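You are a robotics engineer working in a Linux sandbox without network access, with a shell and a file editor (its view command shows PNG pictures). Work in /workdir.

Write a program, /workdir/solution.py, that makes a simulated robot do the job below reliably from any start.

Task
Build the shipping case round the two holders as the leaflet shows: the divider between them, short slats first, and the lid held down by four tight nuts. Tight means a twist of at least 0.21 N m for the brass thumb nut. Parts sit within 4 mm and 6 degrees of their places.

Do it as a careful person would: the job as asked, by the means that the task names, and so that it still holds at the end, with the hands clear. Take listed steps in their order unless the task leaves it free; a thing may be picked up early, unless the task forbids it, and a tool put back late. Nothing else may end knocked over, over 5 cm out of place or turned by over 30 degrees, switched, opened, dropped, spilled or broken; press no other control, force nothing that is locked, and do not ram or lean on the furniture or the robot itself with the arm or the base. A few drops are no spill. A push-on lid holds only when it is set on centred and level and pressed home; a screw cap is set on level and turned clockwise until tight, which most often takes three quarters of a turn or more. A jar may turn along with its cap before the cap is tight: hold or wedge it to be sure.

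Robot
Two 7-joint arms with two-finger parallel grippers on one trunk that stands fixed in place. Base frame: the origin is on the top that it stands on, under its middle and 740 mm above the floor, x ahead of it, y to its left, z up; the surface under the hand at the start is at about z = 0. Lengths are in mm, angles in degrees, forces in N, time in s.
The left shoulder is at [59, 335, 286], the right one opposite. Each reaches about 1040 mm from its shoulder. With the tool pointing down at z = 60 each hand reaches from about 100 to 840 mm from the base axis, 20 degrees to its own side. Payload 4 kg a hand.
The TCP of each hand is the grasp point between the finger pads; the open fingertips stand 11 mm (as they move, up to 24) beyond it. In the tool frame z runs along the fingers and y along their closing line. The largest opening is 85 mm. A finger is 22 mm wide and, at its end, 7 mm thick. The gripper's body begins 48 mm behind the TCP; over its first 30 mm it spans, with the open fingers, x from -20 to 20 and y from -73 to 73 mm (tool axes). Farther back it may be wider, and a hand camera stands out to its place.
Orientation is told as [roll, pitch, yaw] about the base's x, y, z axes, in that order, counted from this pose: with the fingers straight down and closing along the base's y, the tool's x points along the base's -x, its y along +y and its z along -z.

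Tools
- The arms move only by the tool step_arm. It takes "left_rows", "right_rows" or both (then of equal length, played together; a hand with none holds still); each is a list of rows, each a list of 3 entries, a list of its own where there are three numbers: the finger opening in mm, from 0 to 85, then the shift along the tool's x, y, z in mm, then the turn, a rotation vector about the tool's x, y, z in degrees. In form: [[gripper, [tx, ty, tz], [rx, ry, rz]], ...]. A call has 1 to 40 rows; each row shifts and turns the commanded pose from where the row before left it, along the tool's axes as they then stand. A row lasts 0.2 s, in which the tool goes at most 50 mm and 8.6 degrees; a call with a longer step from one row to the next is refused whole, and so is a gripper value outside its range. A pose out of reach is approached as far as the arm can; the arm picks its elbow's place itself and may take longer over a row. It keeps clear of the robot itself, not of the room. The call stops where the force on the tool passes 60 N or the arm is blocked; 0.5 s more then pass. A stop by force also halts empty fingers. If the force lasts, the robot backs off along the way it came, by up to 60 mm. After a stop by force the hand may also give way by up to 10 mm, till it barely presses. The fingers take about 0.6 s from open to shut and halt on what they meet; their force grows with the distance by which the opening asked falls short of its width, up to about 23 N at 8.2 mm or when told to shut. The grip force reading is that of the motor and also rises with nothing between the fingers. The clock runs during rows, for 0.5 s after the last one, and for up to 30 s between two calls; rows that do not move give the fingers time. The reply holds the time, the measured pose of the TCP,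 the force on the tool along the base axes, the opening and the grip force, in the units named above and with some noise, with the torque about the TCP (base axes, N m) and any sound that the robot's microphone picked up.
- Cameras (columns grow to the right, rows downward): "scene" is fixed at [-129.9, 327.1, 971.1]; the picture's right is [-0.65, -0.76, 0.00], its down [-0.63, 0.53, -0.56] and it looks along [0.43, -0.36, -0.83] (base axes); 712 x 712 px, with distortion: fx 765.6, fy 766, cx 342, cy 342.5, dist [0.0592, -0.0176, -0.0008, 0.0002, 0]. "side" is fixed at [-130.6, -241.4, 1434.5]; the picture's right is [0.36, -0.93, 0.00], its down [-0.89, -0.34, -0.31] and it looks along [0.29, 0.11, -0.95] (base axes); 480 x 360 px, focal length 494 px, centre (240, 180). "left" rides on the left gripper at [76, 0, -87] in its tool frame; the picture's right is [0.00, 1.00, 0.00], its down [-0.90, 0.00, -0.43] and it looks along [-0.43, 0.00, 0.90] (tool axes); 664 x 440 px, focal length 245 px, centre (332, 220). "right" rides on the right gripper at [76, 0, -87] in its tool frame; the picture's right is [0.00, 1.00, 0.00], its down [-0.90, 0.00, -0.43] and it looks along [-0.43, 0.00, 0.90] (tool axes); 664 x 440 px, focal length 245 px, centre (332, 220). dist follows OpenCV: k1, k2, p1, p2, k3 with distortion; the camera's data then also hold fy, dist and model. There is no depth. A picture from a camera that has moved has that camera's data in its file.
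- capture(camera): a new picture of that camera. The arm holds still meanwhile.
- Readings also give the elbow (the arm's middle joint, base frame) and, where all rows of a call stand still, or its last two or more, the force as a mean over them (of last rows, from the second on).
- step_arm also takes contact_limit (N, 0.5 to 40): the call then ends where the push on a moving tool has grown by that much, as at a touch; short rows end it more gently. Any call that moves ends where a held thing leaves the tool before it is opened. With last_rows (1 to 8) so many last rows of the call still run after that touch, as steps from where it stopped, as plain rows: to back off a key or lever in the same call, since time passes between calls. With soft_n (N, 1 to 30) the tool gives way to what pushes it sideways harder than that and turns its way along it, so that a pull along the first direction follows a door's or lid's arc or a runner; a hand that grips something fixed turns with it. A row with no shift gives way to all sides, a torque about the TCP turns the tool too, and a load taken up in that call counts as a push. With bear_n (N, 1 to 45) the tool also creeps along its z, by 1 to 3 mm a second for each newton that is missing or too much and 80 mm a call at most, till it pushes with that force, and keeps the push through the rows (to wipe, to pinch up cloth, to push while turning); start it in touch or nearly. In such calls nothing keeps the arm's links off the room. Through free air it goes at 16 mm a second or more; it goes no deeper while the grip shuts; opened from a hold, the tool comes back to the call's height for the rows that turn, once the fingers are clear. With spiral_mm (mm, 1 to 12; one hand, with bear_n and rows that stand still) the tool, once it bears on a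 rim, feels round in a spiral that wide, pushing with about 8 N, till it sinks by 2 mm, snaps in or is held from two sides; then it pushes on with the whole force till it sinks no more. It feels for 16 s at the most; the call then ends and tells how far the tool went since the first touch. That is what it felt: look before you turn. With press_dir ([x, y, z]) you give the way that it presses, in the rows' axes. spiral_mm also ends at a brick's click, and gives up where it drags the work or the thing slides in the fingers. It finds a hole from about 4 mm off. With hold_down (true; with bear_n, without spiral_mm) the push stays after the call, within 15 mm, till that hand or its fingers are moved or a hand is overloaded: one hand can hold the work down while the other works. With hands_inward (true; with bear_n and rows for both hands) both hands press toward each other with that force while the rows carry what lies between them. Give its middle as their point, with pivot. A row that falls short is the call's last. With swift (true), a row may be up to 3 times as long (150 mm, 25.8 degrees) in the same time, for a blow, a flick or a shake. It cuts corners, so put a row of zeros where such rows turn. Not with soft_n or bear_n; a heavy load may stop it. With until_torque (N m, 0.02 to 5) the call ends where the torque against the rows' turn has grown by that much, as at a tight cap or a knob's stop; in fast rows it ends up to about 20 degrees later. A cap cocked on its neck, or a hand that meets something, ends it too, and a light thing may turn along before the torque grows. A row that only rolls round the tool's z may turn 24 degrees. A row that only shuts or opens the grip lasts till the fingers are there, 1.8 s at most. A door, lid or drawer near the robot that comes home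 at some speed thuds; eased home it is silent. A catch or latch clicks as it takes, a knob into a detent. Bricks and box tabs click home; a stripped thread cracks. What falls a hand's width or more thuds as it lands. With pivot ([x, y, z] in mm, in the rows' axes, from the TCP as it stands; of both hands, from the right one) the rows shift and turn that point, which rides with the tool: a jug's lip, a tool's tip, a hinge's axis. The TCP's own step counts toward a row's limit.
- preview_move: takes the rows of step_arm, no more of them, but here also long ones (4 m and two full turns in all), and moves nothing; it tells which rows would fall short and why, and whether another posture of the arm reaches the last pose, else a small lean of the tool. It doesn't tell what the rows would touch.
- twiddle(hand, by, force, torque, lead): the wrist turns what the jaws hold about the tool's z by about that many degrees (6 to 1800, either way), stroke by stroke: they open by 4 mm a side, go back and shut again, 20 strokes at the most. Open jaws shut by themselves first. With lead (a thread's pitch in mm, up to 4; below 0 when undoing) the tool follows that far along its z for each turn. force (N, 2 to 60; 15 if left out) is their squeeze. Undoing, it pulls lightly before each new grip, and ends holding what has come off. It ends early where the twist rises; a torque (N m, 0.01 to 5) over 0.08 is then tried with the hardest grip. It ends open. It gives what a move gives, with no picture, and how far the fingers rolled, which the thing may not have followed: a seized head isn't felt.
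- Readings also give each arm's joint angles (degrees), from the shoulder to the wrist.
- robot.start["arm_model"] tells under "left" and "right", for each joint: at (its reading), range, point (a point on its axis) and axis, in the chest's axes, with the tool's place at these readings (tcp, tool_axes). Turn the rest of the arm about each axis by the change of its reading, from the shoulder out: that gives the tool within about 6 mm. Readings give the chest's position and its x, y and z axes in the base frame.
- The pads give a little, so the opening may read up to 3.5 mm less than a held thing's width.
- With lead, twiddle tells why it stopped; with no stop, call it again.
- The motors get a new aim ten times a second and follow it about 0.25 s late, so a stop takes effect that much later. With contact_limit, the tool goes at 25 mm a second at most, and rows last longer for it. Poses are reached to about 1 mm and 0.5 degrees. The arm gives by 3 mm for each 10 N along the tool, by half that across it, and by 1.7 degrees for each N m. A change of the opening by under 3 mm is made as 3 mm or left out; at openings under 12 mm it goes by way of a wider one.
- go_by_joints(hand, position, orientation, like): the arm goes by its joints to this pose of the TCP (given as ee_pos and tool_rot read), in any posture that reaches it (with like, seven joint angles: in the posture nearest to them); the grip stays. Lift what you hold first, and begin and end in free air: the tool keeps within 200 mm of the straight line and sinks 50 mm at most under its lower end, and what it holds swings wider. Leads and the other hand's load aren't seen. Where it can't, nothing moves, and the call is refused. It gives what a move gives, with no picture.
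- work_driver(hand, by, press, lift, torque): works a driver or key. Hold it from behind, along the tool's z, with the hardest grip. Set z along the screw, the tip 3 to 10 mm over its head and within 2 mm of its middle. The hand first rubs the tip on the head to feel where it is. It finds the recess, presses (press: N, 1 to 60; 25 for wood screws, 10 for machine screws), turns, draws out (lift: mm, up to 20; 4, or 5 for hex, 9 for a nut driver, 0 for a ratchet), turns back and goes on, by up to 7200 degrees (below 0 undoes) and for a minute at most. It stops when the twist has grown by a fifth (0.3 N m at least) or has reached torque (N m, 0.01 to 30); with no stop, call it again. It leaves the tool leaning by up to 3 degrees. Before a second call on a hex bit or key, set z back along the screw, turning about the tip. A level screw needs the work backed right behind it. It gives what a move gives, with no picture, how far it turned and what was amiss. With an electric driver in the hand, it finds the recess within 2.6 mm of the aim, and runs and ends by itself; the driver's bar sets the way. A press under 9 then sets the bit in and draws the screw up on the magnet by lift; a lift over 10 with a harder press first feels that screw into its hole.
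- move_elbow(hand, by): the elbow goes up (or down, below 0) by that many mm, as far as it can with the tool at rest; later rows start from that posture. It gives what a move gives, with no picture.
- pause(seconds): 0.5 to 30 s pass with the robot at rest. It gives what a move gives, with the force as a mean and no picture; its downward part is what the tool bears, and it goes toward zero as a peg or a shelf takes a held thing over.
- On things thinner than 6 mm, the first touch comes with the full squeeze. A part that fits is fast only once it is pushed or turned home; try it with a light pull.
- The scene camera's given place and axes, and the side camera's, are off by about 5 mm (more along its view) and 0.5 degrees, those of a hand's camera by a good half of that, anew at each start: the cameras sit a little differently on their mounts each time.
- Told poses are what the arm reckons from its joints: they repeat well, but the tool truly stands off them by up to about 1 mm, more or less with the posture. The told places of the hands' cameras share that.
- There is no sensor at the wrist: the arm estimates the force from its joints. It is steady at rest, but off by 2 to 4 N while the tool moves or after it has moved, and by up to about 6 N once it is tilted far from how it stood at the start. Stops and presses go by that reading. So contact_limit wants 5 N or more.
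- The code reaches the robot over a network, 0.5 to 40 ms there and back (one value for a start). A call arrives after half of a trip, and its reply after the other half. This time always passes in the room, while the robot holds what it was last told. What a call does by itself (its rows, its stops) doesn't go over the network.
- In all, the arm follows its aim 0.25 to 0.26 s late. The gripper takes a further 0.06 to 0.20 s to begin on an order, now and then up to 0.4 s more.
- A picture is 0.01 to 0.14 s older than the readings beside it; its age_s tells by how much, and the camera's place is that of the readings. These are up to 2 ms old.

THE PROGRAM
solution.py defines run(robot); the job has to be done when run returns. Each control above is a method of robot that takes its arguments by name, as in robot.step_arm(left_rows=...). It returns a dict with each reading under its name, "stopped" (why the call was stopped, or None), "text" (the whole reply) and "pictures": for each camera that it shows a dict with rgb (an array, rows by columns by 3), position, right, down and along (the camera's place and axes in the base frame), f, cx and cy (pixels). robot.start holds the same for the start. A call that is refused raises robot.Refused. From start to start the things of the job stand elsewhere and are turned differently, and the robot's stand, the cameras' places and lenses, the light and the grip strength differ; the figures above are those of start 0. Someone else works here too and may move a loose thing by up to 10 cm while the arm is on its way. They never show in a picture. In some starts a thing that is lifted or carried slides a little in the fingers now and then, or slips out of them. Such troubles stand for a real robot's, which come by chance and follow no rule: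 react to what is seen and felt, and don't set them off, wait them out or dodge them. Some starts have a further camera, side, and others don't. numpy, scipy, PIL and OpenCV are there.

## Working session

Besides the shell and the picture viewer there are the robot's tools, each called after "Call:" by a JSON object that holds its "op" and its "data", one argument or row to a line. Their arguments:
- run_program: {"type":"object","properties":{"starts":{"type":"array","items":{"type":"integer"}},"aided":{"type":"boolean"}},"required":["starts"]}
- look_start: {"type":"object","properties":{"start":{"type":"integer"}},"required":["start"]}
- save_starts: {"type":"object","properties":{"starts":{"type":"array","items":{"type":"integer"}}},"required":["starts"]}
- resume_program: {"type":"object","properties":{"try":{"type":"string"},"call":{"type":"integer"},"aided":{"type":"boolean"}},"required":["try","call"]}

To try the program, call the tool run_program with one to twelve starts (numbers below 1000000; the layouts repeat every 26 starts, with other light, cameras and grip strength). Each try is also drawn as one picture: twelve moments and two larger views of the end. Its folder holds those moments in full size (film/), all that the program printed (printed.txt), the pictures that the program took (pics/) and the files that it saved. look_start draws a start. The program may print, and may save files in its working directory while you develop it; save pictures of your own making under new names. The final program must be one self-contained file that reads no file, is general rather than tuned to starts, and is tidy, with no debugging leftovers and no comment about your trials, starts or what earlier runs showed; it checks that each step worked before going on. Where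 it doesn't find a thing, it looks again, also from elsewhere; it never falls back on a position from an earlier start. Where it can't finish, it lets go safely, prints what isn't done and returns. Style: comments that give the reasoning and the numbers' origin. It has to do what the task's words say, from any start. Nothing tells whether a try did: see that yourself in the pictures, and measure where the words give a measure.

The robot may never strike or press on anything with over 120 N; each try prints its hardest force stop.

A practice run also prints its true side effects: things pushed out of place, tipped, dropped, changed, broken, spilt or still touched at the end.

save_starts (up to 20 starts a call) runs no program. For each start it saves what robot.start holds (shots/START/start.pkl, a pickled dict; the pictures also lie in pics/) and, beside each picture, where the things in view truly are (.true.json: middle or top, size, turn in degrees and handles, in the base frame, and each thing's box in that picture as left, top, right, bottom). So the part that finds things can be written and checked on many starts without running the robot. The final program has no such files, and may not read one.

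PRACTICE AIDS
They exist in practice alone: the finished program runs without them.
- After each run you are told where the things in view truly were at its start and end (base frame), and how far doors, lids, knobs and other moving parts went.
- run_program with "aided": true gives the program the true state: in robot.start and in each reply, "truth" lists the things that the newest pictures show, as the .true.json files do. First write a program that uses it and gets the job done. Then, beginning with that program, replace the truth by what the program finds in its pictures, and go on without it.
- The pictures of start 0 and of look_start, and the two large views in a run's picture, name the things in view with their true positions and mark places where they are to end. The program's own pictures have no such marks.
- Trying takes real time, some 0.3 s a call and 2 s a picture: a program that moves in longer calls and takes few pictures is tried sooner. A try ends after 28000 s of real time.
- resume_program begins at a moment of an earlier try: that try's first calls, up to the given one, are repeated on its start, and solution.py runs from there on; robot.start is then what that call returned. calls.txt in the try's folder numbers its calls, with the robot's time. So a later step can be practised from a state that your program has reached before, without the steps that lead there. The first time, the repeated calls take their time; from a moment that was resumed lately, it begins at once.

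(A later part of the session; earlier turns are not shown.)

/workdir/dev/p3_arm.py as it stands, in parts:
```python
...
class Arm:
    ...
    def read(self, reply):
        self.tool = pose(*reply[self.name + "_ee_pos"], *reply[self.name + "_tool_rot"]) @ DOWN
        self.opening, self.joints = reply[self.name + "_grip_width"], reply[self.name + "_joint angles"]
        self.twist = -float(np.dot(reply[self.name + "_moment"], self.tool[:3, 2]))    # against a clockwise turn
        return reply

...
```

Call:
{"op": "run_program", "data": {
  "starts": [112,113,114,115,116,117,118,119,120,121,122,123]
}}

```text
start 112: the program ran to its end; ended at 1539 s after 1046 calls; force stops 0; side effects: none; picture: runs/037_start112/film.png
truly, at the start (base frame, mm): case floor middle [405.0, -10.0, 99.0], turned -90.0 degrees; short slat middle [190.0, -185.0, 14.0], turned 3.0 degrees; short slat middle [225.0, -235.0, 14.0], turned 4.0 degrees; long slat middle [273.0, 164.0, 14.0], turned 12.0 degrees; long slat middle [310.0, 226.0, 14.0], turned 0.0 degrees; short slat middle [230.0, -301.0, 14.0], turned 5.0 degrees; short slat middle [262.0, -345.0, 14.0], turned 0.0 degrees; long slat middle [298.0, 274.0, 14.0], turned -4.0 degrees; long slat middle [282.0, 320.0, 14.0], turned 1.0 degrees; short slat middle [180.0, -391.0, 14.0], turned -7.0 degrees; short slat middle [280.0, -484.0, 14.0], turned 10.0 degrees; long slat middle [276.0, 380.0, 14.0], turned 1.0 degrees; long slat middle [293.0, 468.0, 14.0], turned -6.0 degrees; waxed holder middle [416.0, -251.0, 79.0], turned -86.0 degrees; waxed holder middle [550.0, -377.0, 79.0], turned -116.0 degrees; card divider middle [468.0, 263.0, 76.0], turned -94.0 degrees
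truly, at the end (base frame, mm): case floor middle [404.0, -9.0, 99.0], turned -91.0 degrees; short slat middle [406.0, 94.0, 79.0], turned 179.0 degrees; short slat middle [406.0, 95.0, 25.0], turned 179.0 degrees; long slat middle [466.0, -9.0, 52.0], turned 89.0 degrees; long slat middle [343.0, -7.0, 52.0], turned 89.0 degrees; short slat middle [404.0, -111.0, 79.0], turned -1.0 degrees; short slat middle [403.0, -111.0, 25.0], turned -1.0 degrees; long slat middle [466.0, -9.0, 106.0], turned 89.0 degrees; long slat middle [343.0, -8.0, 106.0], turned 89.0 degrees; short slat middle [403.0, -112.0, 133.0], turned -1.0 degrees; long slat middle [466.0, -9.0, 160.0], turned 89.0 degrees; long slat middle [342.0, -7.0, 160.0], turned 89.0 degrees; waxed holder middle [405.0, -55.0, 91.0], turned -91.0 degrees; waxed holder middle [406.0, 38.0, 91.0], turned -90.0 degrees; card divider middle [405.0, -9.0, 82.0], turned 179.0 degrees; case lid middle [405.0, -9.0, 189.0], turned -91.0 degrees
Looking again: the holder isn't where it was.
A nut stands fast at 0.42 N m, -0.6 mm from its seat.
A nut stands fast at 0.47 N m, -0.4 mm from its seat.
A nut stands fast at 0.28 N m, 0.0 mm from its seat.
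A nut stands fast at 0.43 N m, -0.2 mm from its seat.
A nut stands fast at 0.14 N m, -0.6 mm from its seat.
A nut stands fast at 0.20 N m, -0.2 mm from its seat.
A nut stands fast at 0.38 N m, -0.2 mm from its seat.
The case is built and its four nuts are tight.
end: real 3811 s, robot 1539 s, 1046 calls, 0 steps left

start 113: the program ran to its end; ended at 1685 s after 1189 calls; force stops 0; side effects: none; picture: runs/037_start113/film.png
truly, at the start (base frame, mm): case floor middle [405.0, 90.0, 99.0], turned -90.0 degrees; short slat middle [198.0, -64.0, 14.0], turned -7.0 degrees; short slat middle [269.0, -145.0, 14.0], turned -4.0 degrees; long slat middle [306.0, 276.0, 14.0], turned -3.0 degrees; long slat middle [257.0, 326.0, 14.0], turned 0.0 degrees; short slat middle [214.0, -187.0, 14.0], turned -3.0 degrees; short slat middle [190.0, -240.0, 14.0], turned 1.0 degrees; long slat middle [269.0, 379.0, 14.0], turned -2.0 degrees; long slat middle [288.0, 427.0, 14.0], turned -3.0 degrees; short slat middle [278.0, -291.0, 14.0], turned -4.0 degrees; short slat middle [227.0, -344.0, 14.0], turned -6.0 degrees; long slat middle [253.0, 481.0, 14.0], turned -3.0 degrees; long slat middle [255.0, 555.0, 14.0], turned -6.0 degrees; waxed holder middle [427.0, -139.0, 79.0], turned -95.0 degrees; waxed holder middle [494.0, -251.0, 79.0], turned -95.0 degrees; card divider middle [538.0, 339.0, 76.0], turned -60.0 degrees
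truly, at the end (base frame, mm): case floor middle [406.0, 94.0, 99.0], turned -90.0 degrees; short slat middle [406.0, 196.0, 25.0], turned 180.0 degrees; short slat middle [407.0, 197.0, 79.0], turned 180.0 degrees; long slat middle [467.0, 94.0, 52.0], turned 90.0 degrees; long slat middle [343.0, 95.0, 52.0], turned 90.0 degrees; short slat middle [406.0, -11.0, 79.0], turned 0.0 degrees; short slat middle [404.0, -10.0, 133.0], turned 179.0 degrees; long slat middle [468.0, 93.0, 106.0], turned 89.0 degrees; long slat middle [345.0, 95.0, 106.0], turned 90.0 degrees; short slat middle [405.0, -9.0, 25.0], turned 0.0 degrees; short slat middle [407.0, 197.0, 133.0], turned -180.0 degrees; long slat middle [343.0, 95.0, 160.0], turned 90.0 degrees; long slat middle [468.0, 92.0, 160.0], turned -90.0 degrees; waxed holder middle [406.0, 141.0, 91.0], turned -90.0 degrees; waxed holder middle [405.0, 48.0, 91.0], turned -90.0 degrees; card divider middle [405.0, 94.0, 82.0], turned 0.0 degrees
A nut stands fast at 0.56 N m, -0.1 mm from its seat.
A nut stands fast at 0.44 N m, -0.5 mm from its seat.
A nut stands fast at 0.68 N m, -0.2 mm from its seat.
A nut stands fast at 0.48 N m, -0.1 mm from its seat.
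A nut stands fast at 0.50 N m, -0.2 mm from its seat.
A nut stands fast at 0.44 N m, -0.4 mm from its seat.
A nut stands fast at 0.43 N m, -0.2 mm from its seat.
A nut stands fast at 0.38 N m, 0.0 mm from its seat.
A nut stands fast at 0.52 N m, -0.3 mm from its seat.
A nut stands fast at 0.50 N m, -0.2 mm from its seat.
The case is built and its four nuts are tight.
end: real 4268 s, robot 1685 s, 1189 calls, 0 steps left

start 114: the program ran to its end; ended at 2750 s after 2151 calls; force stops 0; side effects: none; picture: runs/037_start114/film.png
truly, at the start (base frame, mm): case floor middle [405.0, -110.0, 99.0], turned -90.0 degrees; short slat middle [292.0, -272.0, 14.0], turned 0.0 degrees; short slat middle [256.0, -346.0, 14.0], turned 1.0 degrees; long slat middle [223.0, 65.0, 14.0], turned 1.0 degrees; long slat middle [257.0, 126.0, 14.0], turned 5.0 degrees; short slat middle [226.0, -394.0, 14.0], turned -3.0 degrees; short slat middle [210.0, -438.0, 14.0], turned 2.0 degrees; long slat middle [300.0, 173.0, 14.0], turned 0.0 degrees; long slat middle [262.0, 217.0, 14.0], turned 1.0 degrees; short slat middle [241.0, -497.0, 14.0], turned -4.0 degrees; short slat middle [221.0, -563.0, 14.0], turned -8.0 degrees; long slat middle [290.0, 270.0, 14.0], turned -6.0 degrees; long slat middle [249.0, 351.0, 14.0], turned -10.0 degrees; waxed holder middle [404.0, -351.0, 79.0], turned -103.0 degrees; waxed holder middle [434.0, -460.0, 79.0], turned -93.0 degrees; card divider middle [433.0, 94.0, 76.0], turned -75.0 degrees
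truly, at the end (base frame, mm): case floor middle [405.0, -107.0, 99.0], turned -90.0 degrees; short slat middle [405.0, -3.0, 25.0], turned 0.0 degrees; short slat middle [405.0, -4.0, 79.0], turned 179.0 degrees; long slat middle [467.0, -107.0, 52.0], turned 90.0 degrees; long slat middle [466.0, -107.0, 106.0], turned 90.0 degrees; short slat middle [405.0, -210.0, 25.0], turned 0.0 degrees; short slat middle [405.0, -3.0, 133.0], turned 0.0 degrees; long slat middle [466.0, -107.0, 160.0], turned 90.0 degrees; long slat middle [342.0, -108.0, 106.0], turned 90.0 degrees; short slat middle [404.0, -210.0, 133.0], turned -1.0 degrees; short slat middle [404.0, -210.0, 79.0], turned -1.0 degrees; long slat middle [343.0, -106.0, 52.0], turned 90.0 degrees; long slat middle [344.0, -107.0, 160.0], turned 90.0 degrees; waxed holder middle [405.0, -61.0, 91.0], turned -90.0 degrees; waxed holder middle [406.0, -154.0, 91.0], turned -90.0 degrees; card divider middle [404.0, -107.0, 82.0], turned 0.0 degrees
ds fast at 0.46 N m, -1.0 mm from its seat.
A nut stands fast at 0.46 N m, 1.1 mm from its seat.
A nut stands fast at 0.42 N m, 0.7 mm from its seat.
A nut stands fast at 0.47 N m, -0.4 mm from its seat.
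A nut stands fast at 0.38 N m, -0.8 mm from its seat.
A nut stands fast at 0.50 N m, 1.0 mm from its seat.
A nut stands fast at 0.67 N m, 1.0 mm from its seat.
A nut stands fast at 0.48 N m, -0.3 mm from its seat.
A nut stands fast at 0.37 N m, -0.6 mm from its seat.
A nut stands fast at 0.33 N m, 1.9 mm from its seat.
A nut stands fast at 0.61 N m, 1.1 mm from its seat.
A nut stands fast at 0.49 N m, -0.3 mm from its seat.
A nut stands fast at 0.35 N m, -0.8 mm from its seat.
A nut stands fast at 0.45 N m, 1.1 mm from its seat.
A nut stands fast at 0.44 N m, 0.7 mm from its seat.
A nut stands fast at 0.42 N m, -0.1 mm from its seat.
A nut stands fast at 0.32 N m, -0.6 mm from its seat.
A nut stands fast at 0.57 N m, 1.2 mm from its seat.
A nut stands fast at 0.47 N m, 0.9 mm from its seat.
A nut stands fast at 0.61 N m, 0.0 mm from its seat.
A nut stands fast at 0.42 N m, -0.6 mm from its seat.
A nut stands fast at 0.54 N m, 1.7 mm from its seat.
A nut stands fast at 0.43 N m, 1.0 mm from its seat.
A nut stands fast at 0.45 N m, -0.2 mm from its seat.
A nut stands fast at 0.34 N m, -0.7 mm from its seat.
A nut stands fast at 0.60 N m, 1.1 mm from its seat.
A nut stands fast at 0.51 N m, 0.8 mm from its seat.
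A nut stands fast at 0.45 N m, -0.4 mm from its seat.
A nut stands fast at 0.52 N m, -0.8 mm from its seat.
A nut stands fast at 0.53 N m, 1.3 mm from its seat.
A nut stands fast at 0.41 N m, 0.5 mm from its seat.
A nut stands fast at 0.38 N m, -0.6 mm from its seat.
A nut stands fast at 0.55 N m, -0.9 mm from its seat.
A nut stands fast at 0.50 N m, 1.8 mm from its seat.
A nut stands fast at 0.35 N m, 0.7 mm from its seat.
A nut stands fast at 0.44 N m, -0.2 mm from its seat.
A nut stands fast at 0.35 N m, -0.8 mm from its seat.
A nut stands fast at 0.27 N m, 1.0 mm from its seat.
A nut stands fast at 0.70 N m, 1.0 mm from its seat.
A nut stands fast at 0.35 N m, -0.2 mm from its seat.
A nut stands fast at 0.41 N m, -0.8 mm from its seat.
A nut stands fast at 0.86 N m, 0.8 mm from its seat.
A nut stands fast at 0.73 N m, 0.8 mm from its seat.
A nut stands fast at 0.48 N m, 0.1 mm from its seat.
A nut stands fast at 0.33 N m, -0.7 mm from its seat.
The case is built and its four nuts are tight.
end: real 5739 s, robot 2750 s, 2151 calls, 0 steps left

start 115: the program ran to its end; ended at 2021 s after 1329 calls; force stops 0; side effects: none; picture: runs/037_start115/film.png
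truly, at the start (base frame, mm): case floor middle [399.0, -103.0, 99.0], turned -91.0 degrees; short slat middle [212.0, -302.0, 14.0], turned 3.0 degrees; short slat middle [251.0, -352.0, 14.0], turned 4.0 degrees; long slat middle [284.0, 85.0, 14.0], turned 2.0 degrees; long slat middle [295.0, 130.0, 14.0], turned 2.0 degrees; short slat middle [252.0, -393.0, 14.0], turned 0.0 degrees; short slat middle [264.0, -455.0, 14.0], turned 2.0 degrees; long slat middle [272.0, 177.0, 14.0], turned 4.0 degrees; long slat middle [302.0, 227.0, 14.0], turned -2.0 degrees; short slat middle [268.0, -500.0, 14.0], turned -5.0 degrees; short slat middle [299.0, -542.0, 14.0], turned 0.0 degrees; long slat middle [275.0, 277.0, 14.0], turned 4.0 degrees; long slat middle [286.0, 349.0, 14.0], turned -12.0 degrees; waxed holder middle [407.0, -333.0, 79.0], turned -51.0 degrees; waxed holder middle [477.0, -472.0, 79.0], turned -94.0 degrees; card divider middle [449.0, 134.0, 76.0], turned -91.0 degrees
truly, at the end (base frame, mm): case floor middle [397.0, -100.0, 99.0], turned -92.0 degrees; short slat middle [401.0, 2.0, 25.0], turned 178.0 degrees; short slat middle [394.0, -202.0, 25.0], turned -2.0 degrees; long slat middle [460.0, -102.0, 160.0], turned 88.0 degrees; long slat middle [334.0, -98.0, 106.0], turned 88.0 degrees; short slat middle [401.0, 3.0, 79.0], turned -2.0 degrees; short slat middle [400.0, 2.0, 133.0], turned -2.0 degrees; long slat middle [335.0, -97.0, 52.0], turned 88.0 degrees; long slat middle [460.0, -101.0, 106.0], turned 88.0 degrees; short slat middle [394.0, -203.0, 133.0], turned -2.0 degrees; short slat middle [393.0, -202.0, 79.0], turned -2.0 degrees; long slat middle [460.0, -103.0, 52.0], turned 88.0 degrees; long slat middle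 [334.0, -97.0, 160.0], turned 88.0 degrees; waxed holder middle [394.0, -146.0, 91.0], turned -92.0 degrees; waxed holder middle [397.0, -54.0, 91.0], turned -92.0 degrees; card divider middle [397.0, -100.0, 82.0], turned -2.0 degrees
Looking again: the short slat slipped out of the fingers.
Looking again: the short slat isn't where it was.
Looking again: the short slat isn't where it was.
Looking again: the short slat slipped out of the fingers.
Looking again: the short slat slipped out of the fingers.
A nut stands fast at 0.46 N m, 0.1 mm from its seat.
A nut stands fast at 0.39 N m, -0.0 mm from its seat.
A nut stands fast at 0.40 N m, 0.3 mm from its seat.
A nut stands fast at 0.46 N m, 0.2 mm from its seat.
A nut stands fast at 0.56 N m, 0.0 mm from its seat.
A nut stands fast at 0.54 N m, 0.4 mm from its seat.
A nut stands fast at 0.44 N m, 0.5 mm from its seat.
The case is built and its four nuts are tight.
end: real 4351 s, robot 2021 s, 1329 calls, 0 steps left

start 116: the program ran to its end; ended at 1670 s after 1271 calls; force stops 0; side effects: none; picture: runs/037_start116/film.png
truly, at the start (base frame, mm): case floor middle [401.0, 7.0, 99.0], turned -91.0 degrees; short slat middle [185.0, -190.0, 14.0], turned 9.0 degrees; short slat middle [229.0, -254.0, 14.0], turned 1.0 degrees; long slat middle [252.0, 178.0, 14.0], turned 4.0 degrees; long slat middle [300.0, 224.0, 14.0], turned 0.0 degrees; short slat middle [229.0, -295.0, 14.0], turned 5.0 degrees; short slat middle [236.0, -350.0, 14.0], turned -6.0 degrees; long slat middle [276.0, 275.0, 14.0], turned -1.0 degrees; long slat middle [297.0, 325.0, 14.0], turned -2.0 degrees; short slat middle [252.0, -391.0, 14.0], turned 0.0 degrees; short slat middle [281.0, -433.0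, 14.0], turned 0.0 degrees; long slat middle [300.0, 371.0, 14.0], turned 0.0 degrees; long slat middle [399.0, 478.0, 14.0], turned 13.0 degrees; waxed holder middle [417.0, -217.0, 79.0], turned -107.0 degrees; waxed holder middle [407.0, -340.0, 79.0], turned -102.0 degrees; card divider middle [473.0, 238.0, 76.0], turned -91.0 degrees
truly, at the end (base frame, mm): case floor middle [402.0, 8.0, 99.0], turned -91.0 degrees; short slat middle [404.0, 112.0, 25.0], turned 179.0 degrees; short slat middle [400.0, -94.0, 25.0], turned -1.0 degrees; long slat middle [340.0, 10.0, 52.0], turned 89.0 degrees; long slat middle [465.0, 7.0, 106.0], turned 89.0 degrees; short slat middle [404.0, 110.0, 79.0], turned 179.0 degrees; short slat middle [401.0, -95.0, 79.0], turned -1.0 degrees; long slat middle [463.0, 7.0, 52.0], turned 89.0 degrees; long slat middle [464.0, 7.0, 160.0], turned 89.0 degrees; short slat middle [405.0, 111.0, 133.0], turned 178.0 degrees; short slat middle [400.0, -95.0, 133.0], turned -1.0 degrees; long slat middle [341.0, 10.0, 160.0], turned 89.0 degrees; long slat middle [340.0, 9.0, 106.0], turned 89.0 degrees; waxed holder middle [402.0, 55.0, 91.0], turned -91.0 degrees; waxed holder middle [402.0, -38.0, 91.0], turned -91.0 degrees; card divider middle [402.0, 8.0, 82.0], turned -1.0 degrees
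A nut stands fast at 0.56 N m, 0.4 mm from its seat.
A nut stands fast at 0.49 N m, 0.3 mm from its seat.
Looking again: the nut doesn't get tight.
A nut stands fast at 0.17 N m, -0.3 mm from its seat.
A nut stands fast at 0.39 N m, -0.9 mm from its seat.
A nut stands fast at 0.40 N m, 0.2 mm from its seat.
A nut stands fast at 0.36 N m, 0.5 mm from its seat.
A nut stands fast at 0.25 N m, -0.5 mm from its seat.
The case is built and its four nuts are tight.
end: real 4318 s, robot 1670 s, 1271 calls, 0 steps left

start 117: the program ran to its end; ended at 1604 s after 1172 calls; force stops 0; side effects: none; picture: runs/037_start117/film.png
truly, at the start (base frame, mm): case floor middle [405.0, -60.0, 99.0], turned -90.0 degrees; short slat middle [211.0, -230.0, 14.0], turned -15.0 degrees; short slat middle [248.0, -298.0, 14.0], turned -5.0 degrees; long slat middle [267.0, 118.0, 14.0], turned -2.0 degrees; long slat middle [286.0, 176.0, 14.0], turned 6.0 degrees; short slat middle [232.0, -343.0, 14.0], turned -2.0 degrees; short slat middle [199.0, -400.0, 14.0], turned 3.0 degrees; long slat middle [300.0, 223.0, 14.0], turned 0.0 degrees; long slat middle [297.0, 271.0, 14.0], turned -2.0 degrees; short slat middle [237.0, -449.0, 14.0], turned 1.0 degrees; short slat middle [237.0, -525.0, 14.0], turned 18.0 degrees; long slat middle [291.0, 332.0, 14.0], turned 0.0 degrees; long slat middle [270.0, 389.0, 14.0], turned -4.0 degrees; waxed holder middle [415.0, -250.0, 79.0], turned -74.0 degrees; waxed holder middle [498.0, -388.0, 79.0], turned -76.0 degrees; card divider middle [457.0, 127.0, 76.0], turned -79.0 degrees
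truly, at the end (base frame, mm): case floor middle [401.0, -58.0, 99.0], turned -92.0 degrees; short slat middle [404.0, 44.0, 79.0], turned 178.0 degrees; short slat middle [405.0, 46.0, 25.0], turned 178.0 degrees; long slat middle [462.0, -60.0, 52.0], turned 87.0 degrees; long slat middle [339.0, -55.0, 106.0], turned 88.0 degrees; short slat middle [395.0, -160.0, 25.0], turned -2.0 degrees; short slat middle [404.0, 45.0, 133.0], turned 177.0 degrees; long slat middle [463.0, -60.0, 160.0], turned 87.0 degrees; long slat middle [464.0, -61.0, 106.0], turned 87.0 degrees; short slat middle [395.0, -161.0, 79.0], turned -2.0 degrees; short slat middle [397.0, -161.0, 133.0], turned 177.0 degrees; long slat middle [338.0, -55.0, 52.0], turned 87.0 degrees; long slat middle [339.0, -54.0, 160.0], turned 87.0 degrees; waxed holder middle [399.0, -105.0, 91.0], turned -92.0 degrees; waxed holder middle [402.0, -12.0, 91.0], turned -92.0 degrees; card divider middle [401.0, -58.0, 82.0], turned -2.0 degrees
A nut stands fast at 0.79 N m, 0.2 mm from its seat.
A nut stands fast at 0.52 N m, 0.3 mm from its seat.
A nut stands fast at 0.52 N m, 0.3 mm from its seat.
A nut stands fast at 0.70 N m, 0.1 mm from its seat.
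A nut stands fast at 0.68 N m, -0.0 mm from its seat.
A nut stands fast at 0.58 N m, 0.2 mm from its seat.
A nut stands fast at 0.48 N m, 0.6 mm from its seat.
A nut stands fast at 0.63 N m, 0.1 mm from its seat.
A nut stands fast at 0.55 N m, 0.0 mm from its seat.
A nut stands fast at 0.56 N m, 0.1 mm from its seat.
A nut stands fast at 0.44 N m, 0.4 mm from its seat.
The case is built and its four nuts are tight.
end: real 3659 s, robot 1604 s, 1172 calls, 0 steps left

start 118: the program ran to its end; ended at 1659 s after 1206 calls; force stops 0; side effects: none; picture: runs/037_start118/film.png
truly, at the start (base frame, mm): case floor middle [395.0, 84.0, 99.0], turned -90.0 degrees; short slat middle [252.0, -98.0, 14.0], turned -10.0 degrees; short slat middle [252.0, -144.0, 14.0], turned 0.0 degrees; long slat middle [300.0, 275.0, 14.0], turned 0.0 degrees; long slat middle [275.0, 326.0, 14.0], turned -6.0 degrees; short slat middle [311.0, -190.0, 14.0], turned 3.0 degrees; short slat middle [255.0, -246.0, 14.0], turned 7.0 degrees; long slat middle [300.0, 373.0, 14.0], turned 0.0 degrees; long slat middle [300.0, 422.0, 14.0], turned 0.0 degrees; short slat middle [213.0, -302.0, 14.0], turned 3.0 degrees; short slat middle [309.0, -398.0, 14.0], turned 26.0 degrees; long slat middle [214.0, 474.0, 14.0], turned 2.0 degrees; long slat middle [225.0, 548.0, 14.0], turned 13.0 degrees; waxed holder middle [417.0, -100.0, 79.0], turned -96.0 degrees; waxed holder middle [484.0, -248.0, 79.0], turned -85.0 degrees; card divider middle [460.0, 359.0, 76.0], turned -78.0 degrees
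truly, at the end (base frame, mm): case floor middle [394.0, 86.0, 99.0], turned -90.0 degrees; short slat middle [395.0, 188.0, 79.0], turned 180.0 degrees; short slat middle [392.0, -17.0, 25.0], turned -1.0 degrees; long slat middle [457.0, 86.0, 52.0], turned 90.0 degrees; long slat middle [332.0, 86.0, 52.0], turned 90.0 degrees; short slat middle [393.0, -18.0, 79.0], turned -1.0 degrees; short slat middle [393.0, 189.0, 25.0], turned 180.0 degrees; long slat middle [456.0, 85.0, 106.0], turned 89.0 degrees; long slat middle [331.0, 86.0, 106.0], turned 90.0 degrees; short slat middle [394.0, 188.0, 133.0], turned 179.0 degrees; short slat middle [393.0, -17.0, 133.0], turned 0.0 degrees; long slat middle [456.0, 86.0, 160.0], turned 90.0 degrees; long slat middle [331.0, 87.0, 160.0], turned 90.0 degrees; waxed holder middle [392.0, 39.0, 91.0], turned -90.0 degrees; waxed holder middle [393.0, 132.0, 91.0], turned -90.0 degrees; card divider middle [394.0, 86.0, 82.0], turned 0.0 degrees
The left arm keeps its posture: it found no way there; nothing moved
Looking again: the left hand didn't get where it was sent: out of reach.
A nut stands fast at 0.40 N m, -0.1 mm from its seat.
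A nut stands fast at 0.78 N m, -0.6 mm from its seat.
A nut stands fast at 0.55 N m, -0.6 mm from its seat.
A nut stands fast at 0.54 N m, -0.9 mm from its seat.
A nut stands fast at 0.34 N m, -0.4 mm from its seat.
A nut stands fast at 0.68 N m, -0.7 mm from its seat.
A nut stands fast at 0.53 N m, -1.2 mm from its seat.
The case is built and its four nuts are tight.
end: real 4317 s, robot 1659 s, 1206 calls, 0 steps left

start 119: the program ran to its end; ended at 1828 s after 1304 calls; force stops 0; side effects: none; picture: runs/037_start119/film.png
truly, at the start (base frame, mm): case floor middle [405.0, -110.0, 99.0], turned -90.0 degrees; short slat middle [248.0, -299.0, 14.0], turned 7.0 degrees; short slat middle [254.0, -348.0, 14.0], turned 1.0 degrees; long slat middle [286.0, 72.0, 14.0], turned -7.0 degrees; long slat middle [264.0, 125.0, 14.0], turned 2.0 degrees; short slat middle [227.0, -387.0, 14.0], turned 3.0 degrees; short slat middle [294.0, -448.0, 14.0], turned 6.0 degrees; long slat middle [224.0, 185.0, 14.0], turned -1.0 degrees; long slat middle [275.0, 231.0, 14.0], turned 0.0 degrees; short slat middle [257.0, -498.0, 14.0], turned 5.0 degrees; short slat middle [252.0, -577.0, 14.0], turned 6.0 degrees; long slat middle [302.0, 278.0, 14.0], turned -4.0 degrees; long slat middle [278.0, 337.0, 14.0], turned 2.0 degrees; waxed holder middle [421.0, -321.0, 79.0], turned -11.0 degrees; waxed holder middle [532.0, -449.0, 79.0], turned -80.0 degrees; card divider middle [508.0, 164.0, 76.0], turned -101.0 degrees
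truly, at the end (base frame, mm): case floor middle [403.0, -107.0, 99.0], turned -92.0 degrees; short slat middle [405.0, -4.0, 25.0], turned -2.0 degrees; short slat middle [407.0, -5.0, 79.0], turned -2.0 degrees; long slat middle [341.0, -105.0, 52.0], turned 88.0 degrees; long slat middle [465.0, -110.0, 52.0], turned 88.0 degrees; short slat middle [400.0, -211.0, 79.0], turned -2.0 degrees; short slat middle [406.0, -5.0, 133.0], turned -2.0 degrees; long slat middle [466.0, -109.0, 160.0], turned 89.0 degrees; long slat middle [342.0, -104.0, 106.0], turned 88.0 degrees; short slat middle [399.0, -210.0, 133.0], turned -1.0 degrees; short slat middle [399.0, -211.0, 25.0], turned -2.0 degrees; long slat middle [340.0, -105.0, 160.0], turned 89.0 degrees; long slat middle [465.0, -108.0, 106.0], turned 88.0 degrees; waxed holder middle [401.0, -154.0, 91.0], turned 89.0 degrees; waxed holder middle [404.0, -61.0, 91.0], turned -92.0 degrees; card divider middle [402.0, -107.0, 82.0], turned 178.0 degrees
Looking again: the long slat slipped out of the fingers.
The right arm keeps its posture: it found no way there; nothing moved
Looking again: the right hand didn't get where it was sent: out of reach.
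Looking again: the lid slipped out of the fingers.
A nut stands fast at 0.61 N m, -0.1 mm from its seat.
A nut stands fast at 0.45 N m, 0.2 mm from its seat.
A nut stands fast at 0.50 N m, 0.3 mm from its seat.
A nut stands fast at 0.64 N m, 0.0 mm from its seat.
A nut stands fast at 0.21 N m, 0.1 mm from its seat.
A nut stands fast at 0.59 N m, -0.0 mm from its seat.
A nut stands fast at 0.49 N m, 0.1 mm from its seat.
The case is built and its four nuts are tight.
end: real 4190 s, robot 1828 s, 1304 calls, 0 steps left

start 120: the program ran to its end; ended at 1525 s after 1063 calls; force stops 0; side effects: none; picture: runs/037_start120/film.png
truly, at the start (base frame, mm): case floor middle [399.0, -111.0, 99.0], turned -92.0 degrees; short slat middle [207.0, -272.0, 14.0], turned -11.0 degrees; short slat middle [249.0, -342.0, 14.0], turned -7.0 degrees; long slat middle [282.0, 81.0, 14.0], turned 2.0 degrees; long slat middle [267.0, 124.0, 14.0], turned 0.0 degrees; short slat middle [181.0, -393.0, 14.0], turned 5.0 degrees; short slat middle [243.0, -446.0, 14.0], turned 4.0 degrees; long slat middle [205.0, 175.0, 14.0], turned 1.0 degrees; long slat middle [293.0, 235.0, 14.0], turned -1.0 degrees; short slat middle [226.0, -497.0, 14.0], turned 4.0 degrees; short slat middle [225.0, -567.0, 14.0], turned 24.0 degrees; long slat middle [300.0, 271.0, 14.0], turned 0.0 degrees; long slat middle [348.0, 375.0, 14.0], turned -3.0 degrees; waxed holder middle [423.0, -331.0, 79.0], turned -96.0 degrees; waxed holder middle [439.0, -465.0, 79.0], turned -90.0 degrees; card divider middle [445.0, 162.0, 76.0], turned -56.0 degrees
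truly, at the end (base frame, mm): case floor middle [398.0, -109.0, 99.0], turned -93.0 degrees; short slat middle [403.0, -6.0, 79.0], turned 177.0 degrees; short slat middle [393.0, -211.0, 25.0], turned -3.0 degrees; long slat middle [460.0, -112.0, 106.0], turned 87.0 degrees; long slat middle [335.0, -107.0, 52.0], turned 87.0 degrees; short slat middle [403.0, -6.0, 133.0], turned 176.0 degrees; short slat middle [394.0, -212.0, 79.0], turned -2.0 degrees; long slat middle [460.0, -113.0, 52.0], turned 87.0 degrees; long slat middle [460.0, -112.0, 160.0], turned 87.0 degrees; short slat middle [393.0, -211.0, 133.0], turned -3.0 degrees; short slat middle [403.0, -6.0, 25.0], turned -2.0 degrees; long slat middle [336.0, -106.0, 160.0], turned 87.0 degrees; long slat middle [337.0, -106.0, 106.0], turned 87.0 degrees; waxed holder middle [400.0, -63.0, 91.0], turned -93.0 degrees; waxed holder middle [397.0, -155.0, 91.0], turned -92.0 degrees; card divider middle [399.0, -110.0, 82.0], turned -2.0 degrees
A nut stands fast at 0.49 N m, 0.2 mm from its seat.
A nut stands fast at 0.46 N m, 0.2 mm from its seat.
A nut stands fast at 0.63 N m, -0.1 mm from its seat.
A nut stands fast at 0.49 N m, 0.9 mm from its seat.
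A nut stands fast at 0.45 N m, 0.6 mm from its seat.
A nut stands fast at 0.40 N m, -0.3 mm from its seat.
A nut stands fast at 0.46 N m, 0.5 mm from its seat.
The case is built and its four nuts are tight.
end: real 3441 s, robot 1525 s, 1063 calls, 0 steps left

start 121: the program ran to its end; ended at 1903 s after 1276 calls; force stops 0; side effects: none; picture: runs/037_start121/film.png
truly, at the start (base frame, mm): case floor middle [404.0, 76.0, 99.0], turned -90.0 degrees; short slat middle [261.0, -92.0, 14.0], turned 5.0 degrees; short slat middle [217.0, -147.0, 14.0], turned 8.0 degrees; long slat middle [286.0, 249.0, 14.0], turned 0.0 degrees; long slat middle [283.0, 309.0, 14.0], turned -10.0 degrees; short slat middle [245.0, -199.0, 14.0], turned -3.0 degrees; short slat middle [243.0, -251.0, 14.0], turned 0.0 degrees; long slat middle [303.0, 374.0, 14.0], turned -1.0 degrees; long slat middle [252.0, 424.0, 14.0], turned 1.0 degrees; short slat middle [265.0, -294.0, 14.0], turned -1.0 degrees; short slat middle [361.0, -376.0, 14.0], turned 28.0 degrees; long slat middle [300.0, 471.0, 14.0], turned 0.0 degrees; long slat middle [318.0, 579.0, 14.0], turned -34.0 degrees; waxed holder middle [411.0, -155.0, 79.0], turned -88.0 degrees; waxed holder middle [545.0, -276.0, 79.0], turned -66.0 degrees; card divider middle [465.0, 340.0, 76.0], turned -90.0 degrees
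truly, at the end (base frame, mm): case floor middle [405.0, 76.0, 99.0], turned -91.0 degrees; short slat middle [407.0, 178.0, 79.0], turned 179.0 degrees; short slat middle [405.0, -27.0, 25.0], turned -2.0 degrees; long slat middle [344.0, 77.0, 52.0], turned 89.0 degrees; long slat middle [467.0, 74.0, 106.0], turned 89.0 degrees; short slat middle [407.0, 179.0, 25.0], turned 179.0 degrees; short slat middle [407.0, 178.0, 133.0], turned 179.0 degrees; long slat middle [344.0, 75.0, 106.0], turned 89.0 degrees; long slat middle [468.0, 76.0, 160.0], turned 89.0 degrees; short slat middle [403.0, -28.0, 79.0], turned -1.0 degrees; short slat middle [405.0, -28.0, 133.0], turned -1.0 degrees; long slat middle [344.0, 78.0, 160.0], turned 89.0 degrees; long slat middle [468.0, 74.0, 52.0], turned -91.0 degrees; waxed holder middle [406.0, 122.0, 91.0], turned -91.0 degrees; waxed holder middle [406.0, 29.0, 91.0], turned -91.0 degrees; card divider middle [404.0, 76.0, 82.0], turned -1.0 degrees
Looking again: the short slat slipped out of the fingers.
The left arm keeps its posture: it found no way there; nothing moved
A nut stands fast at 0.79 N m, 0.1 mm from its seat.
A nut stands fast at 0.72 N m, 0.4 mm from its seat.
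Looking again: the nut slipped out of the fingers.
A nut stands fast at 0.99 N m, 0.1 mm from its seat.
Looking again: the nut slipped out of the fingers.
Looking again: the nut slipped out of the fingers.
A nut stands fast at 0.62 N m, 0.4 mm from its seat.
A nut stands fast at 0.80 N m, 0.8 mm from its seat.
A nut stands fast at 0.41 N m, 0.4 mm from its seat.
A nut stands fast at 0.81 N m, 0.0 mm from its seat.
The case is built and its four nuts are tight.
end: real 3730 s, robot 1903 s, 1276 calls, 0 steps left

start 122: the program ran to its end; ended at 2013 s after 1404 calls; force stops 0; side effects: none; picture: runs/037_start122/film.png
truly, at the start (base frame, mm): case floor middle [395.0, -105.0, 99.0], turned -91.0 degrees; short slat middle [242.0, -287.0, 14.0], turned 13.0 degrees; short slat middle [245.0, -347.0, 14.0], turned -2.0 degrees; long slat middle [265.0, 73.0, 14.0], turned -7.0 degrees; long slat middle [300.0, 124.0, 14.0], turned 0.0 degrees; short slat middle [252.0, -393.0, 14.0], turned 0.0 degrees; short slat middle [196.0, -431.0, 14.0], turned -3.0 degrees; long slat middle [217.0, 175.0, 14.0], turned 0.0 degrees; long slat middle [250.0, 224.0, 14.0], turned 6.0 degrees; short slat middle [199.0, -480.0, 14.0], turned 4.0 degrees; short slat middle [244.0, -533.0, 14.0], turned 3.0 degrees; long slat middle [300.0, 276.0, 14.0], turned 3.0 degrees; long slat middle [372.0, 361.0, 14.0], turned 2.0 degrees; waxed holder middle [415.0, -328.0, 79.0], turned -114.0 degrees; waxed holder middle [475.0, -451.0, 79.0], turned -89.0 degrees; card divider middle [458.0, 94.0, 76.0], turned -92.0 degrees
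truly, at the end (base frame, mm): case floor middle [393.0, -104.0, 99.0], turned -91.0 degrees; short slat middle [391.0, -208.0, 25.0], turned -1.0 degrees; short slat middle [395.0, -1.0, 25.0], turned -1.0 degrees; long slat middle [455.0, -105.0, 52.0], turned 89.0 degrees; long slat middle [331.0, -102.0, 52.0], turned 89.0 degrees; short slat middle [395.0, 0.0, 79.0], turned -1.0 degrees; short slat middle [391.0, -207.0, 79.0], turned -1.0 degrees; long slat middle [456.0, -106.0, 160.0], turned 89.0 degrees; long slat middle [455.0, -106.0, 106.0], turned 89.0 degrees; short slat middle [391.0, -208.0, 133.0], turned -1.0 degrees; short slat middle [395.0, 0.0, 133.0], turned -1.0 degrees; long slat middle [331.0, -104.0, 106.0], turned 88.0 degrees; long slat middle [331.0, -102.0, 160.0], turned 89.0 degrees; waxed holder middle [393.0, -152.0, 91.0], turned -91.0 degrees; waxed holder middle [393.0, -58.0, 91.0], turned -91.0 degrees; card divider middle [393.0, -105.0, 82.0], turned -1.0 degrees
Looking again: the long slat slipped out of the fingers.
Looking again: the long slat isn't where it was.
A nut stands fast at 0.61 N m, -0.4 mm from its seat.
Looking again: the nut slipped out of the fingers.
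A nut stands fast at 1.00 N m, -0.9 mm from its seat.
A nut stands fast at 0.61 N m, -0.2 mm from its seat.
A nut stands fast at 0.65 N m, -0.4 mm from its seat.
A nut stands fast at 0.54 N m, -0.3 mm from its seat.
A nut stands fast at 0.44 N m, -1.1 mm from its seat.
A nut stands fast at 0.73 N m, -0.3 mm from its seat.
A nut stands fast at 0.51 N m, -0.4 mm from its seat.
A nut stands fast at 0.50 N m, -0.4 mm from its seat.
A nut stands fast at 0.51 N m, -1.0 mm from its seat.
The case is built and its four nuts are tight.
end: real 4636 s, robot 2013 s, 1404 calls, 0 steps left

start 123: the program ran to its end; ended at 1678 s after 1205 calls; force stops 0; side effects: none; picture: runs/037_start123/film.png
truly, at the start (base frame, mm): case floor middle [405.0, 90.0, 99.0], turned -90.0 degrees; short slat middle [231.0, -100.0, 14.0], turned 6.0 degrees; short slat middle [252.0, -144.0, 14.0], turned 0.0 degrees; long slat middle [284.0, 281.0, 14.0], turned -4.0 degrees; long slat middle [300.0, 324.0, 14.0], turned 0.0 degrees; short slat middle [190.0, -184.0, 14.0], turned -3.0 degrees; short slat middle [254.0, -239.0, 14.0], turned 11.0 degrees; long slat middle [276.0, 372.0, 14.0], turned 7.0 degrees; long slat middle [300.0, 422.0, 14.0], turned 0.0 degrees; short slat middle [249.0, -294.0, 14.0], turned -2.0 degrees; short slat middle [270.0, -347.0, 14.0], turned 0.0 degrees; long slat middle [280.0, 468.0, 14.0], turned 2.0 degrees; long slat middle [315.0, 534.0, 14.0], turned 6.0 degrees; waxed holder middle [407.0, -137.0, 79.0], turned -113.0 degrees; waxed holder middle [436.0, -274.0, 79.0], turned -97.0 degrees; card divider middle [473.0, 377.0, 76.0], turned -87.0 degrees
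truly, at the end (base frame, mm): case floor middle [403.0, 91.0, 99.0], turned -91.0 degrees; short slat middle [404.0, 195.0, 79.0], turned 179.0 degrees; short slat middle [402.0, -12.0, 25.0], turned -1.0 degrees; long slat middle [342.0, 94.0, 52.0], turned 89.0 degrees; long slat middle [466.0, 91.0, 106.0], turned 89.0 degrees; short slat middle [401.0, -12.0, 133.0], turned 179.0 degrees; short slat middle [404.0, 194.0, 25.0], turned 179.0 degrees; long slat middle [464.0, 90.0, 52.0], turned 89.0 degrees; long slat middle [341.0, 93.0, 106.0], turned 89.0 degrees; short slat middle [404.0, 195.0, 133.0], turned 179.0 degrees; short slat middle [401.0, -10.0, 79.0], turned -1.0 degrees; long slat middle [341.0, 93.0, 160.0], turned 89.0 degrees; long slat middle [465.0, 90.0, 160.0], turned -91.0 degrees; waxed holder middle [403.0, 137.0, 91.0], turned -91.0 degrees; waxed holder middle [401.0, 44.0, 91.0], turned -91.0 degrees; card divider middle [403.0, 91.0, 82.0], turned -1.0 degrees
Looking again: the short slat isn't where it was.
The left arm keeps its posture: it found no way there; nothing moved
Looking again: the left hand didn't get where it was sent: out of reach.
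A nut stands fast at 0.44 N m, -0.2 mm from its seat.
A nut stands fast at 0.39 N m, -0.1 mm from its seat.
A nut stands fast at 0.59 N m, -0.7 mm from its seat.
A nut stands fast at 0.64 N m, -0.1 mm from its seat.
A nut stands fast at 0.51 N m, -0.6 mm from its seat.
A nut stands fast at 0.61 N m, -0.6 mm from its seat.
A nut stands fast at 0.23 N m, -1.2 mm from its seat.
The case is built and its four nuts are tight.
end: real 3871 s, robot 1678 s, 1205 calls, 0 steps left
```

```bash
cd /workdir && cat > tmp/tq.py <<'E'
import re,sys,glob
def blocks(name):
    r,s=name.split('_'); L=open(glob.glob('/workdir/runs/%03d_start%s/log.txt'%(int(r),s))[0]).read().split('\n')
    cur=None
    for l in L:
        m=re.match(r'== call (\d+) .*: (\w+),',l)
        if m:
            if cur: yield cur
            cur=[l] if m.group(2)=='tighten' else None
        elif cur: cur.append(l)
    if cur: yield cur
def short(l):
    m=re.match(r"#(\d+) t([\d.]+) r[\d.]+ step_arm (\w+) \{'\w+_rows': (\d+)(.*?)\} \[(.*?)\] \[(.*?)\] F \[(.*?)\] M \[(.*?)\] w ([\d.]+) g(\d+) q \[.*?\] ?(.*)",l)
    if not m: return l[:150]
    n,t,h,k,o,p,r,F,M,w,g,st=m.groups()
    return '#%s %s n%s%s [%s] yaw %s F[%s] Mz %s w%s g%s %s'%(n,h[0],k,'T' if 'torque' in o else 'c' if o else '',p,r.split(', ')[2],F,M.split(', ')[2],w,g,st[:60])
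if __name__=='__main__':
    B=list(blocks(sys.argv[1]))
    for k in map(int,sys.argv[2:]):
        for l in B[k]:
            if not l.startswith('   fit') or 's0.9' in l or 's1.0' in l or 's0.8' in l: print(short(l))
E
python3 tmp/tq.py 37_112 2 4 5 | grep -v "^   fit" | awk '/== call/{print; c=0; next} {a[c++]=$0; print}' | cut -c1-140 | tail -105
```

```text
== call 817 real 2573s: tighten, 4 steps left, next tighten
#818 l n7 [467.4, 91.3, 249.3] yaw 102.4 F[-1.0, 1.2, 2.0] Mz -0.08 w34.5 g0  
#821 l n8 [467.3, 92.3, 248.9] yaw -77.6 F[-1.1, -0.3, 1.3] Mz 0.09 w34.5 g0  
#824 l n9c [467.6, 90.3, 210.0] yaw -77.7 F[-1.9, 1.7, 2.1] Mz -0.03 w34.5 g0  
#825 l n1 [467.5, 90.3, 210.1] yaw -77.7 F[-2.4, 1.7, 2.4] Mz -0.03 w26.1 g22  
#826 l n14T [468.5, 90.8, 208.9] yaw -47.7 F[3.0, 0.3, 2.9] Mz -0.02 w25.5 g22  
#827 l n1 [466.3, 90.5, 207.9] yaw -47.7 F[1.4, -0.4, 2.3] Mz -0.05 w34.8 g0  
#828 l n14 [466.2, 90.0, 208.1] yaw -77.3 F[-1.4, 1.1, 1.7] Mz 0.01 w34.8 g0  
#829 l n1c [467.9, 91.8, 209.3] yaw -77.4 F[-1.2, 1.1, 0.8] Mz 0.0 w34.8 g0  
#830 l n1 [467.5, 91.7, 209.3] yaw -77.9 F[-2.4, 0.6, 1.8] Mz -0.01 w27.5 g22  
#831 l n14T [467.8, 91.9, 207.4] yaw -47.4 F[-1.2, -2.0, 2.9] Mz -0.09 w25.5 g22  
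#832 l n1 [467.9, 92.0, 207.4] yaw -47.4 F[-0.1, -1.6, 2.8] Mz -0.09 w34.8 g0  
#833 l n14 [467.9, 92.1, 207.7] yaw -77.6 F[-0.9, 0.1, 1.0] Mz -0.04 w34.8 g0  
#834 l n1c [466.6, 90.8, 208.7] yaw -77.6 F[-0.5, 0.7, 1.5] Mz -0.05 w34.8 g0  
#835 l n1 [467.7, 91.1, 209.0] yaw -77.5 F[2.2, 1.3, 1.1] Mz -0.05 w27.5 g22  
#836 l n14T [467.0, 92.0, 207.7] yaw -47.9 F[-2.0, 2.3, 2.0] Mz -0.07 w25.5 g22  
#837 l n1 [467.4, 90.9, 207.7] yaw -47.9 F[-1.1, -0.4, 1.7] Mz -0.06 w34.8 g0  
#838 l n14 [467.0, 90.5, 208.1] yaw -77.5 F[0.5, -0.1, 1.8] Mz -0.02 w34.8 g0  
#839 l n1c [466.8, 91.7, 209.0] yaw -77.7 F[0.9, 0.0, 2.0] Mz -0.05 w34.8 g0  
#840 l n1 [466.9, 91.8, 209.0] yaw -77.7 F[1.7, 0.3, 1.9] Mz -0.05 w27.5 g22  
#841 l n14T [466.9, 92.7, 207.1] yaw -47.8 F[-1.7, 1.7, 2.1] Mz 0.0 w25.5 g22  
#842 l n1 [467.1, 91.7, 207.4] yaw -47.4 F[0.6, 0.5, 2.0] Mz 0.0 w34.8 g0  
#843 l n14 [466.8, 91.7, 207.3] yaw -77.6 F[-0.7, -0.9, 2.0] Mz 0.0 w34.8 g0  
#844 l n1c [466.7, 91.5, 209.8] yaw -77.8 F[0.1, -0.2, 1.3] Mz -0.03 w34.8 g0  
#845 l n1 [467.1, 91.8, 208.7] yaw -77.7 F[0.7, 0.4, 1.8] Mz -0.02 w27.5 g22  
#846 l n14T [467.8, 92.0, 207.1] yaw -47.9 F[-1.1, 3.8, 1.9] Mz 0.07 w25.5 g22  
#847 l n1 [466.9, 91.6, 208.0] yaw -47.9 F[0.6, 0.8, 1.8] Mz 0.02 w35.1 g0  
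#848 l n14 [466.9, 91.7, 208.0] yaw -77.3 F[-1.3, 0.9, 0.8] Mz 0.07 w35.1 g0  
#849 l n1c [467.3, 90.9, 208.5] yaw -77.9 F[-0.6, 0.8, 1.8] Mz 0.04 w35.1 g0  
#850 l n1 [467.5, 91.0, 208.6] yaw -77.9 F[0.4, 0.9, 1.9] Mz 0.06 w27.5 g22  
#851 l n14T [468.4, 91.6, 207.0] yaw -47.5 F[0.7, 1.8, 2.2] Mz 0.04 w25.5 g22  
#852 l n1 [467.6, 91.2, 207.5] yaw -47.5 F[0.5, -1.0, 1.9] Mz -0.03 w35.1 g0  
#853 l n14 [467.9, 90.7, 207.8] yaw -77.6 F[0.1, -0.4, 2.2] Mz 0.03 w35.1 g0  
#854 l n1c [467.0, 91.6, 208.8] yaw -77.6 F[0.7, 0.2, 1.7] Mz 0.01 w35.1 g0  
#855 l n1 [467.7, 92.2, 209.0] yaw -77.5 F[3.0, 0.4, 2.6] Mz 0.02 w27.5 g21  
#856 l n14T [466.6, 91.5, 207.4] yaw 46.5 F[-0.6, -0.1, 2.9] Mz -0.09 w26.1 g22 stopped in row 11 (left hand): the torque grew by the amount
#857 l n1 [466.6, 91.4, 207.4] yaw 47.0 F[-0.6, -0.4, 2.9] Mz 0.01 w35.1 g0  
#858 l n10 [465.8, 91.5, 207.9] yaw -77.4 F[-0.4, 0.5, 0.4] Mz -0.03 w35.1 g0  
#859 l n1c [467.8, 91.8, 208.7] yaw -78.0 F[-0.5, 0.7, 0.6] Mz -0.05 w35.1 g0  
#860 l n1 [467.4, 91.7, 208.7] yaw -78.1 F[-1.4, 1.0, 1.7] Mz -0.04 w27.3 g22  
#861 l n1 [467.4, 91.5, 208.7] yaw -85.2 F[-0.4, 0.2, 1.1] Mz -0.1 w26.4 g21  
#862 l n1 [467.3, 91.6, 208.7] yaw -91.8 F[-0.6, 1.1, 2.6] Mz 0.07 w26.1 g22  
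#863 l n1 [467.2, 91.6, 208.7] yaw -98.6 F[-0.5, 0.4, 1.2] Mz 0.11 w26.1 g22  
#864 l n1 [467.2, 91.5, 208.6] yaw -105.7 F[-1.9, 0.3, 1.2] Mz 0.13 w26.1 g22  
#865 l n1 [467.1, 91.5, 208.6] yaw -112.4 F[-2.7, -0.2, 1.3] Mz 0.15 w26.1 g21  
#866 l n1 [467.1, 91.6, 208.6] yaw -119.6 F[-4.9, -0.6, 1.1] Mz 0.14 w26.1 g21  
#867 l n1 [467.1, 91.6, 208.5] yaw -126.6 F[-4.3, -0.7, 1.0] Mz 0.21 w26.1 g22  
#868 l n12T [467.6, 91.3, 207.0] yaw 94.1 F[-0.8, 0.2, 2.5] Mz 0.09 w26.1 g22 stopped in row 7 (left hand): the torque grew by the amount 
#869 l n1 [467.7, 91.2, 207.1] yaw 94.1 F[0.3, -0.6, 2.5] Mz 0.05 w35.1 g0  
#870 l n8 [467.6, 90.1, 207.3] yaw -77.5 F[0.3, -0.6, 2.2] Mz 0.07 w35.1 g0  
#871 l n1c [467.3, 91.8, 208.7] yaw -78.1 F[0.5, -1.1, 1.8] Mz -0.05 w35.1 g0  
#872 l n1 [467.4, 91.8, 208.9] yaw -78.1 F[1.1, -0.9, 1.7] Mz -0.12 w26.7 g21  
#873 l n1 [467.3, 92.1, 208.9] yaw -84.6 F[-0.5, -1.4, 1.4] Mz 0.12 w26.1 g22  
#874 l n1 [467.3, 92.3, 208.8] yaw -91.4 F[0.1, -0.6, 1.4] Mz 0.23 w26.4 g22  
#875 l n1 [467.4, 92.6, 208.8] yaw -98.5 F[-0.8, -0.5, 2.0] Mz 0.21 w27.3 g22  
#876 l n1 [467.4, 92.4, 208.7] yaw -105.4 F[-1.1, 0.9, 1.5] Mz 0.21 w27.5 g21  
#877 l n1 [467.4, 92.4, 208.7] yaw -106.1 F[-1.3, 0.8, 1.4] Mz 0.01 w34.8 g0  
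#878 l n1 [467.1, 91.9, 249.0] yaw -106.0 F[0.1, -0.4, 1.0] Mz -0.08 w34.8 g0  
#881 l n8 [468.0, 92.4, 248.6] yaw 73.9 F[1.0, 0.4, 2.0] Mz -0.08 w34.8 g0  
== call 980 real 3615s: tighten, 3 steps left, next tighten
#981 l n16 [420.4, 500.8, 299.2] yaw 39.8 F[0.3, 0.7, 1.9] Mz -0.11 w35.1 g0  
#982 r n14 [464.9, -113.1, 250.4] yaw -133.8 F[-1.3, -1.2, -0.7] Mz 0.05 w34.8 g0  
#985 r n8 [465.2, -113.6, 250.2] yaw 46.3 F[-1.2, 0.2, -0.6] Mz 0.01 w34.8 g0  
#988 r n10c [464.9, -112.5, 209.6] yaw 46.0 F[-0.8, -0.7, -0.9] Mz 0.1 w34.8 g0  
#989 r n1 [464.5, -112.2, 209.7] yaw 46.1 F[0.0, -0.4, -0.8] Mz 0.18 w26.4 g21  
#990 r n1 [464.4, -112.3, 209.5] yaw 39.3 F[0.7, -1.1, -0.8] Mz 0.24 w27.3 g22  
#991 r n1 [464.5, -112.2, 209.4] yaw 32.4 F[-0.8, -1.0, 0.6] Mz 0.23 w27.5 g22  
#992 r n1 [464.8, -112.3, 209.2] yaw 25.2 F[-1.8, -0.7, -1.1] Mz 0.2 w28.1 g22  
#993 r n1 [464.9, -112.4, 209.2] yaw 24.9 F[-1.2, -1.2, -1.2] Mz 0.07 w35.1 g0  
#994 r n1 [464.7, -112.6, 249.7] yaw 24.9 F[-1.2, -0.6, -1.9] Mz 0.08 w35.1 g0  
#997 r n8 [463.9, -113.2, 249.3] yaw -155.1 F[-0.3, -1.3, -1.0] Mz 0.05 w35.1 g0  
== call 999 real 3666s: tighten, 2 steps left, next tighten
#1000 r n8 [341.1, -110.1, 248.4] yaw -124.4 F[0.2, -1.7, -0.3] Mz 0.08 w35.1 g0  
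#1003 r n8 [340.0, -110.5, 248.5] yaw 56.4 F[-1.2, -1.4, -1.0] Mz -0.09 w35.1 g0  
#1006 r n9c [342.0, -110.7, 209.3] yaw 56.0 F[-0.8, -0.8, -1.0] Mz 0.12 w35.1 g0  
#1007 r n1 [340.9, -110.3, 209.4] yaw 56.1 F[-2.6, 0.6, -0.1] Mz 0.19 w27.3 g22  
#1008 r n1 [340.7, -110.5, 209.3] yaw 49.5 F[-3.6, 0.6, -2.2] Mz 0.3 w28.1 g21  
#1009 r n1 [341.1, -110.3, 209.2] yaw 42.6 F[-3.5, 1.3, -0.6] Mz 0.16 w28.1 g22  
#1010 r n1 [341.1, -110.4, 209.1] yaw 35.1 F[-2.7, 0.9, -1.4] Mz 0.1 w27.5 g22  
#1011 r n1 [341.0, -110.5, 209.1] yaw 28.0 F[-3.4, -0.2, -1.1] Mz 0.02 w26.7 g22  
#1012 r n1 [341.8, -110.0, 209.2] yaw 21.5 F[0.2, -0.2, -1.3] Mz 0.28 w26.1 g21  
#1013 r n1 [341.4, -110.4, 209.0] yaw 14.7 F[-0.8, 0.8, -1.1] Mz 0.32 w26.7 g22  
#1014 r n1 [341.3, -110.4, 208.8] yaw 7.6 F[-2.7, 0.2, 0.0] Mz 0.22 w27.5 g22  
#1015 r n1 [341.7, -110.9, 209.7] yaw 7.0 F[-0.3, -0.4, 0.4] Mz 0.03 w34.8 g0  
#1016 r n1 [341.0, -110.9, 249.5] yaw 7.0 F[-0.9, -0.7, -1.1] Mz -0.01 w34.8 g0  
#1019 r n8 [341.2, -110.7, 249.4] yaw -173.1 F[0.0, -1.3, -0.9] Mz 0.01 w34.8 g0  
```

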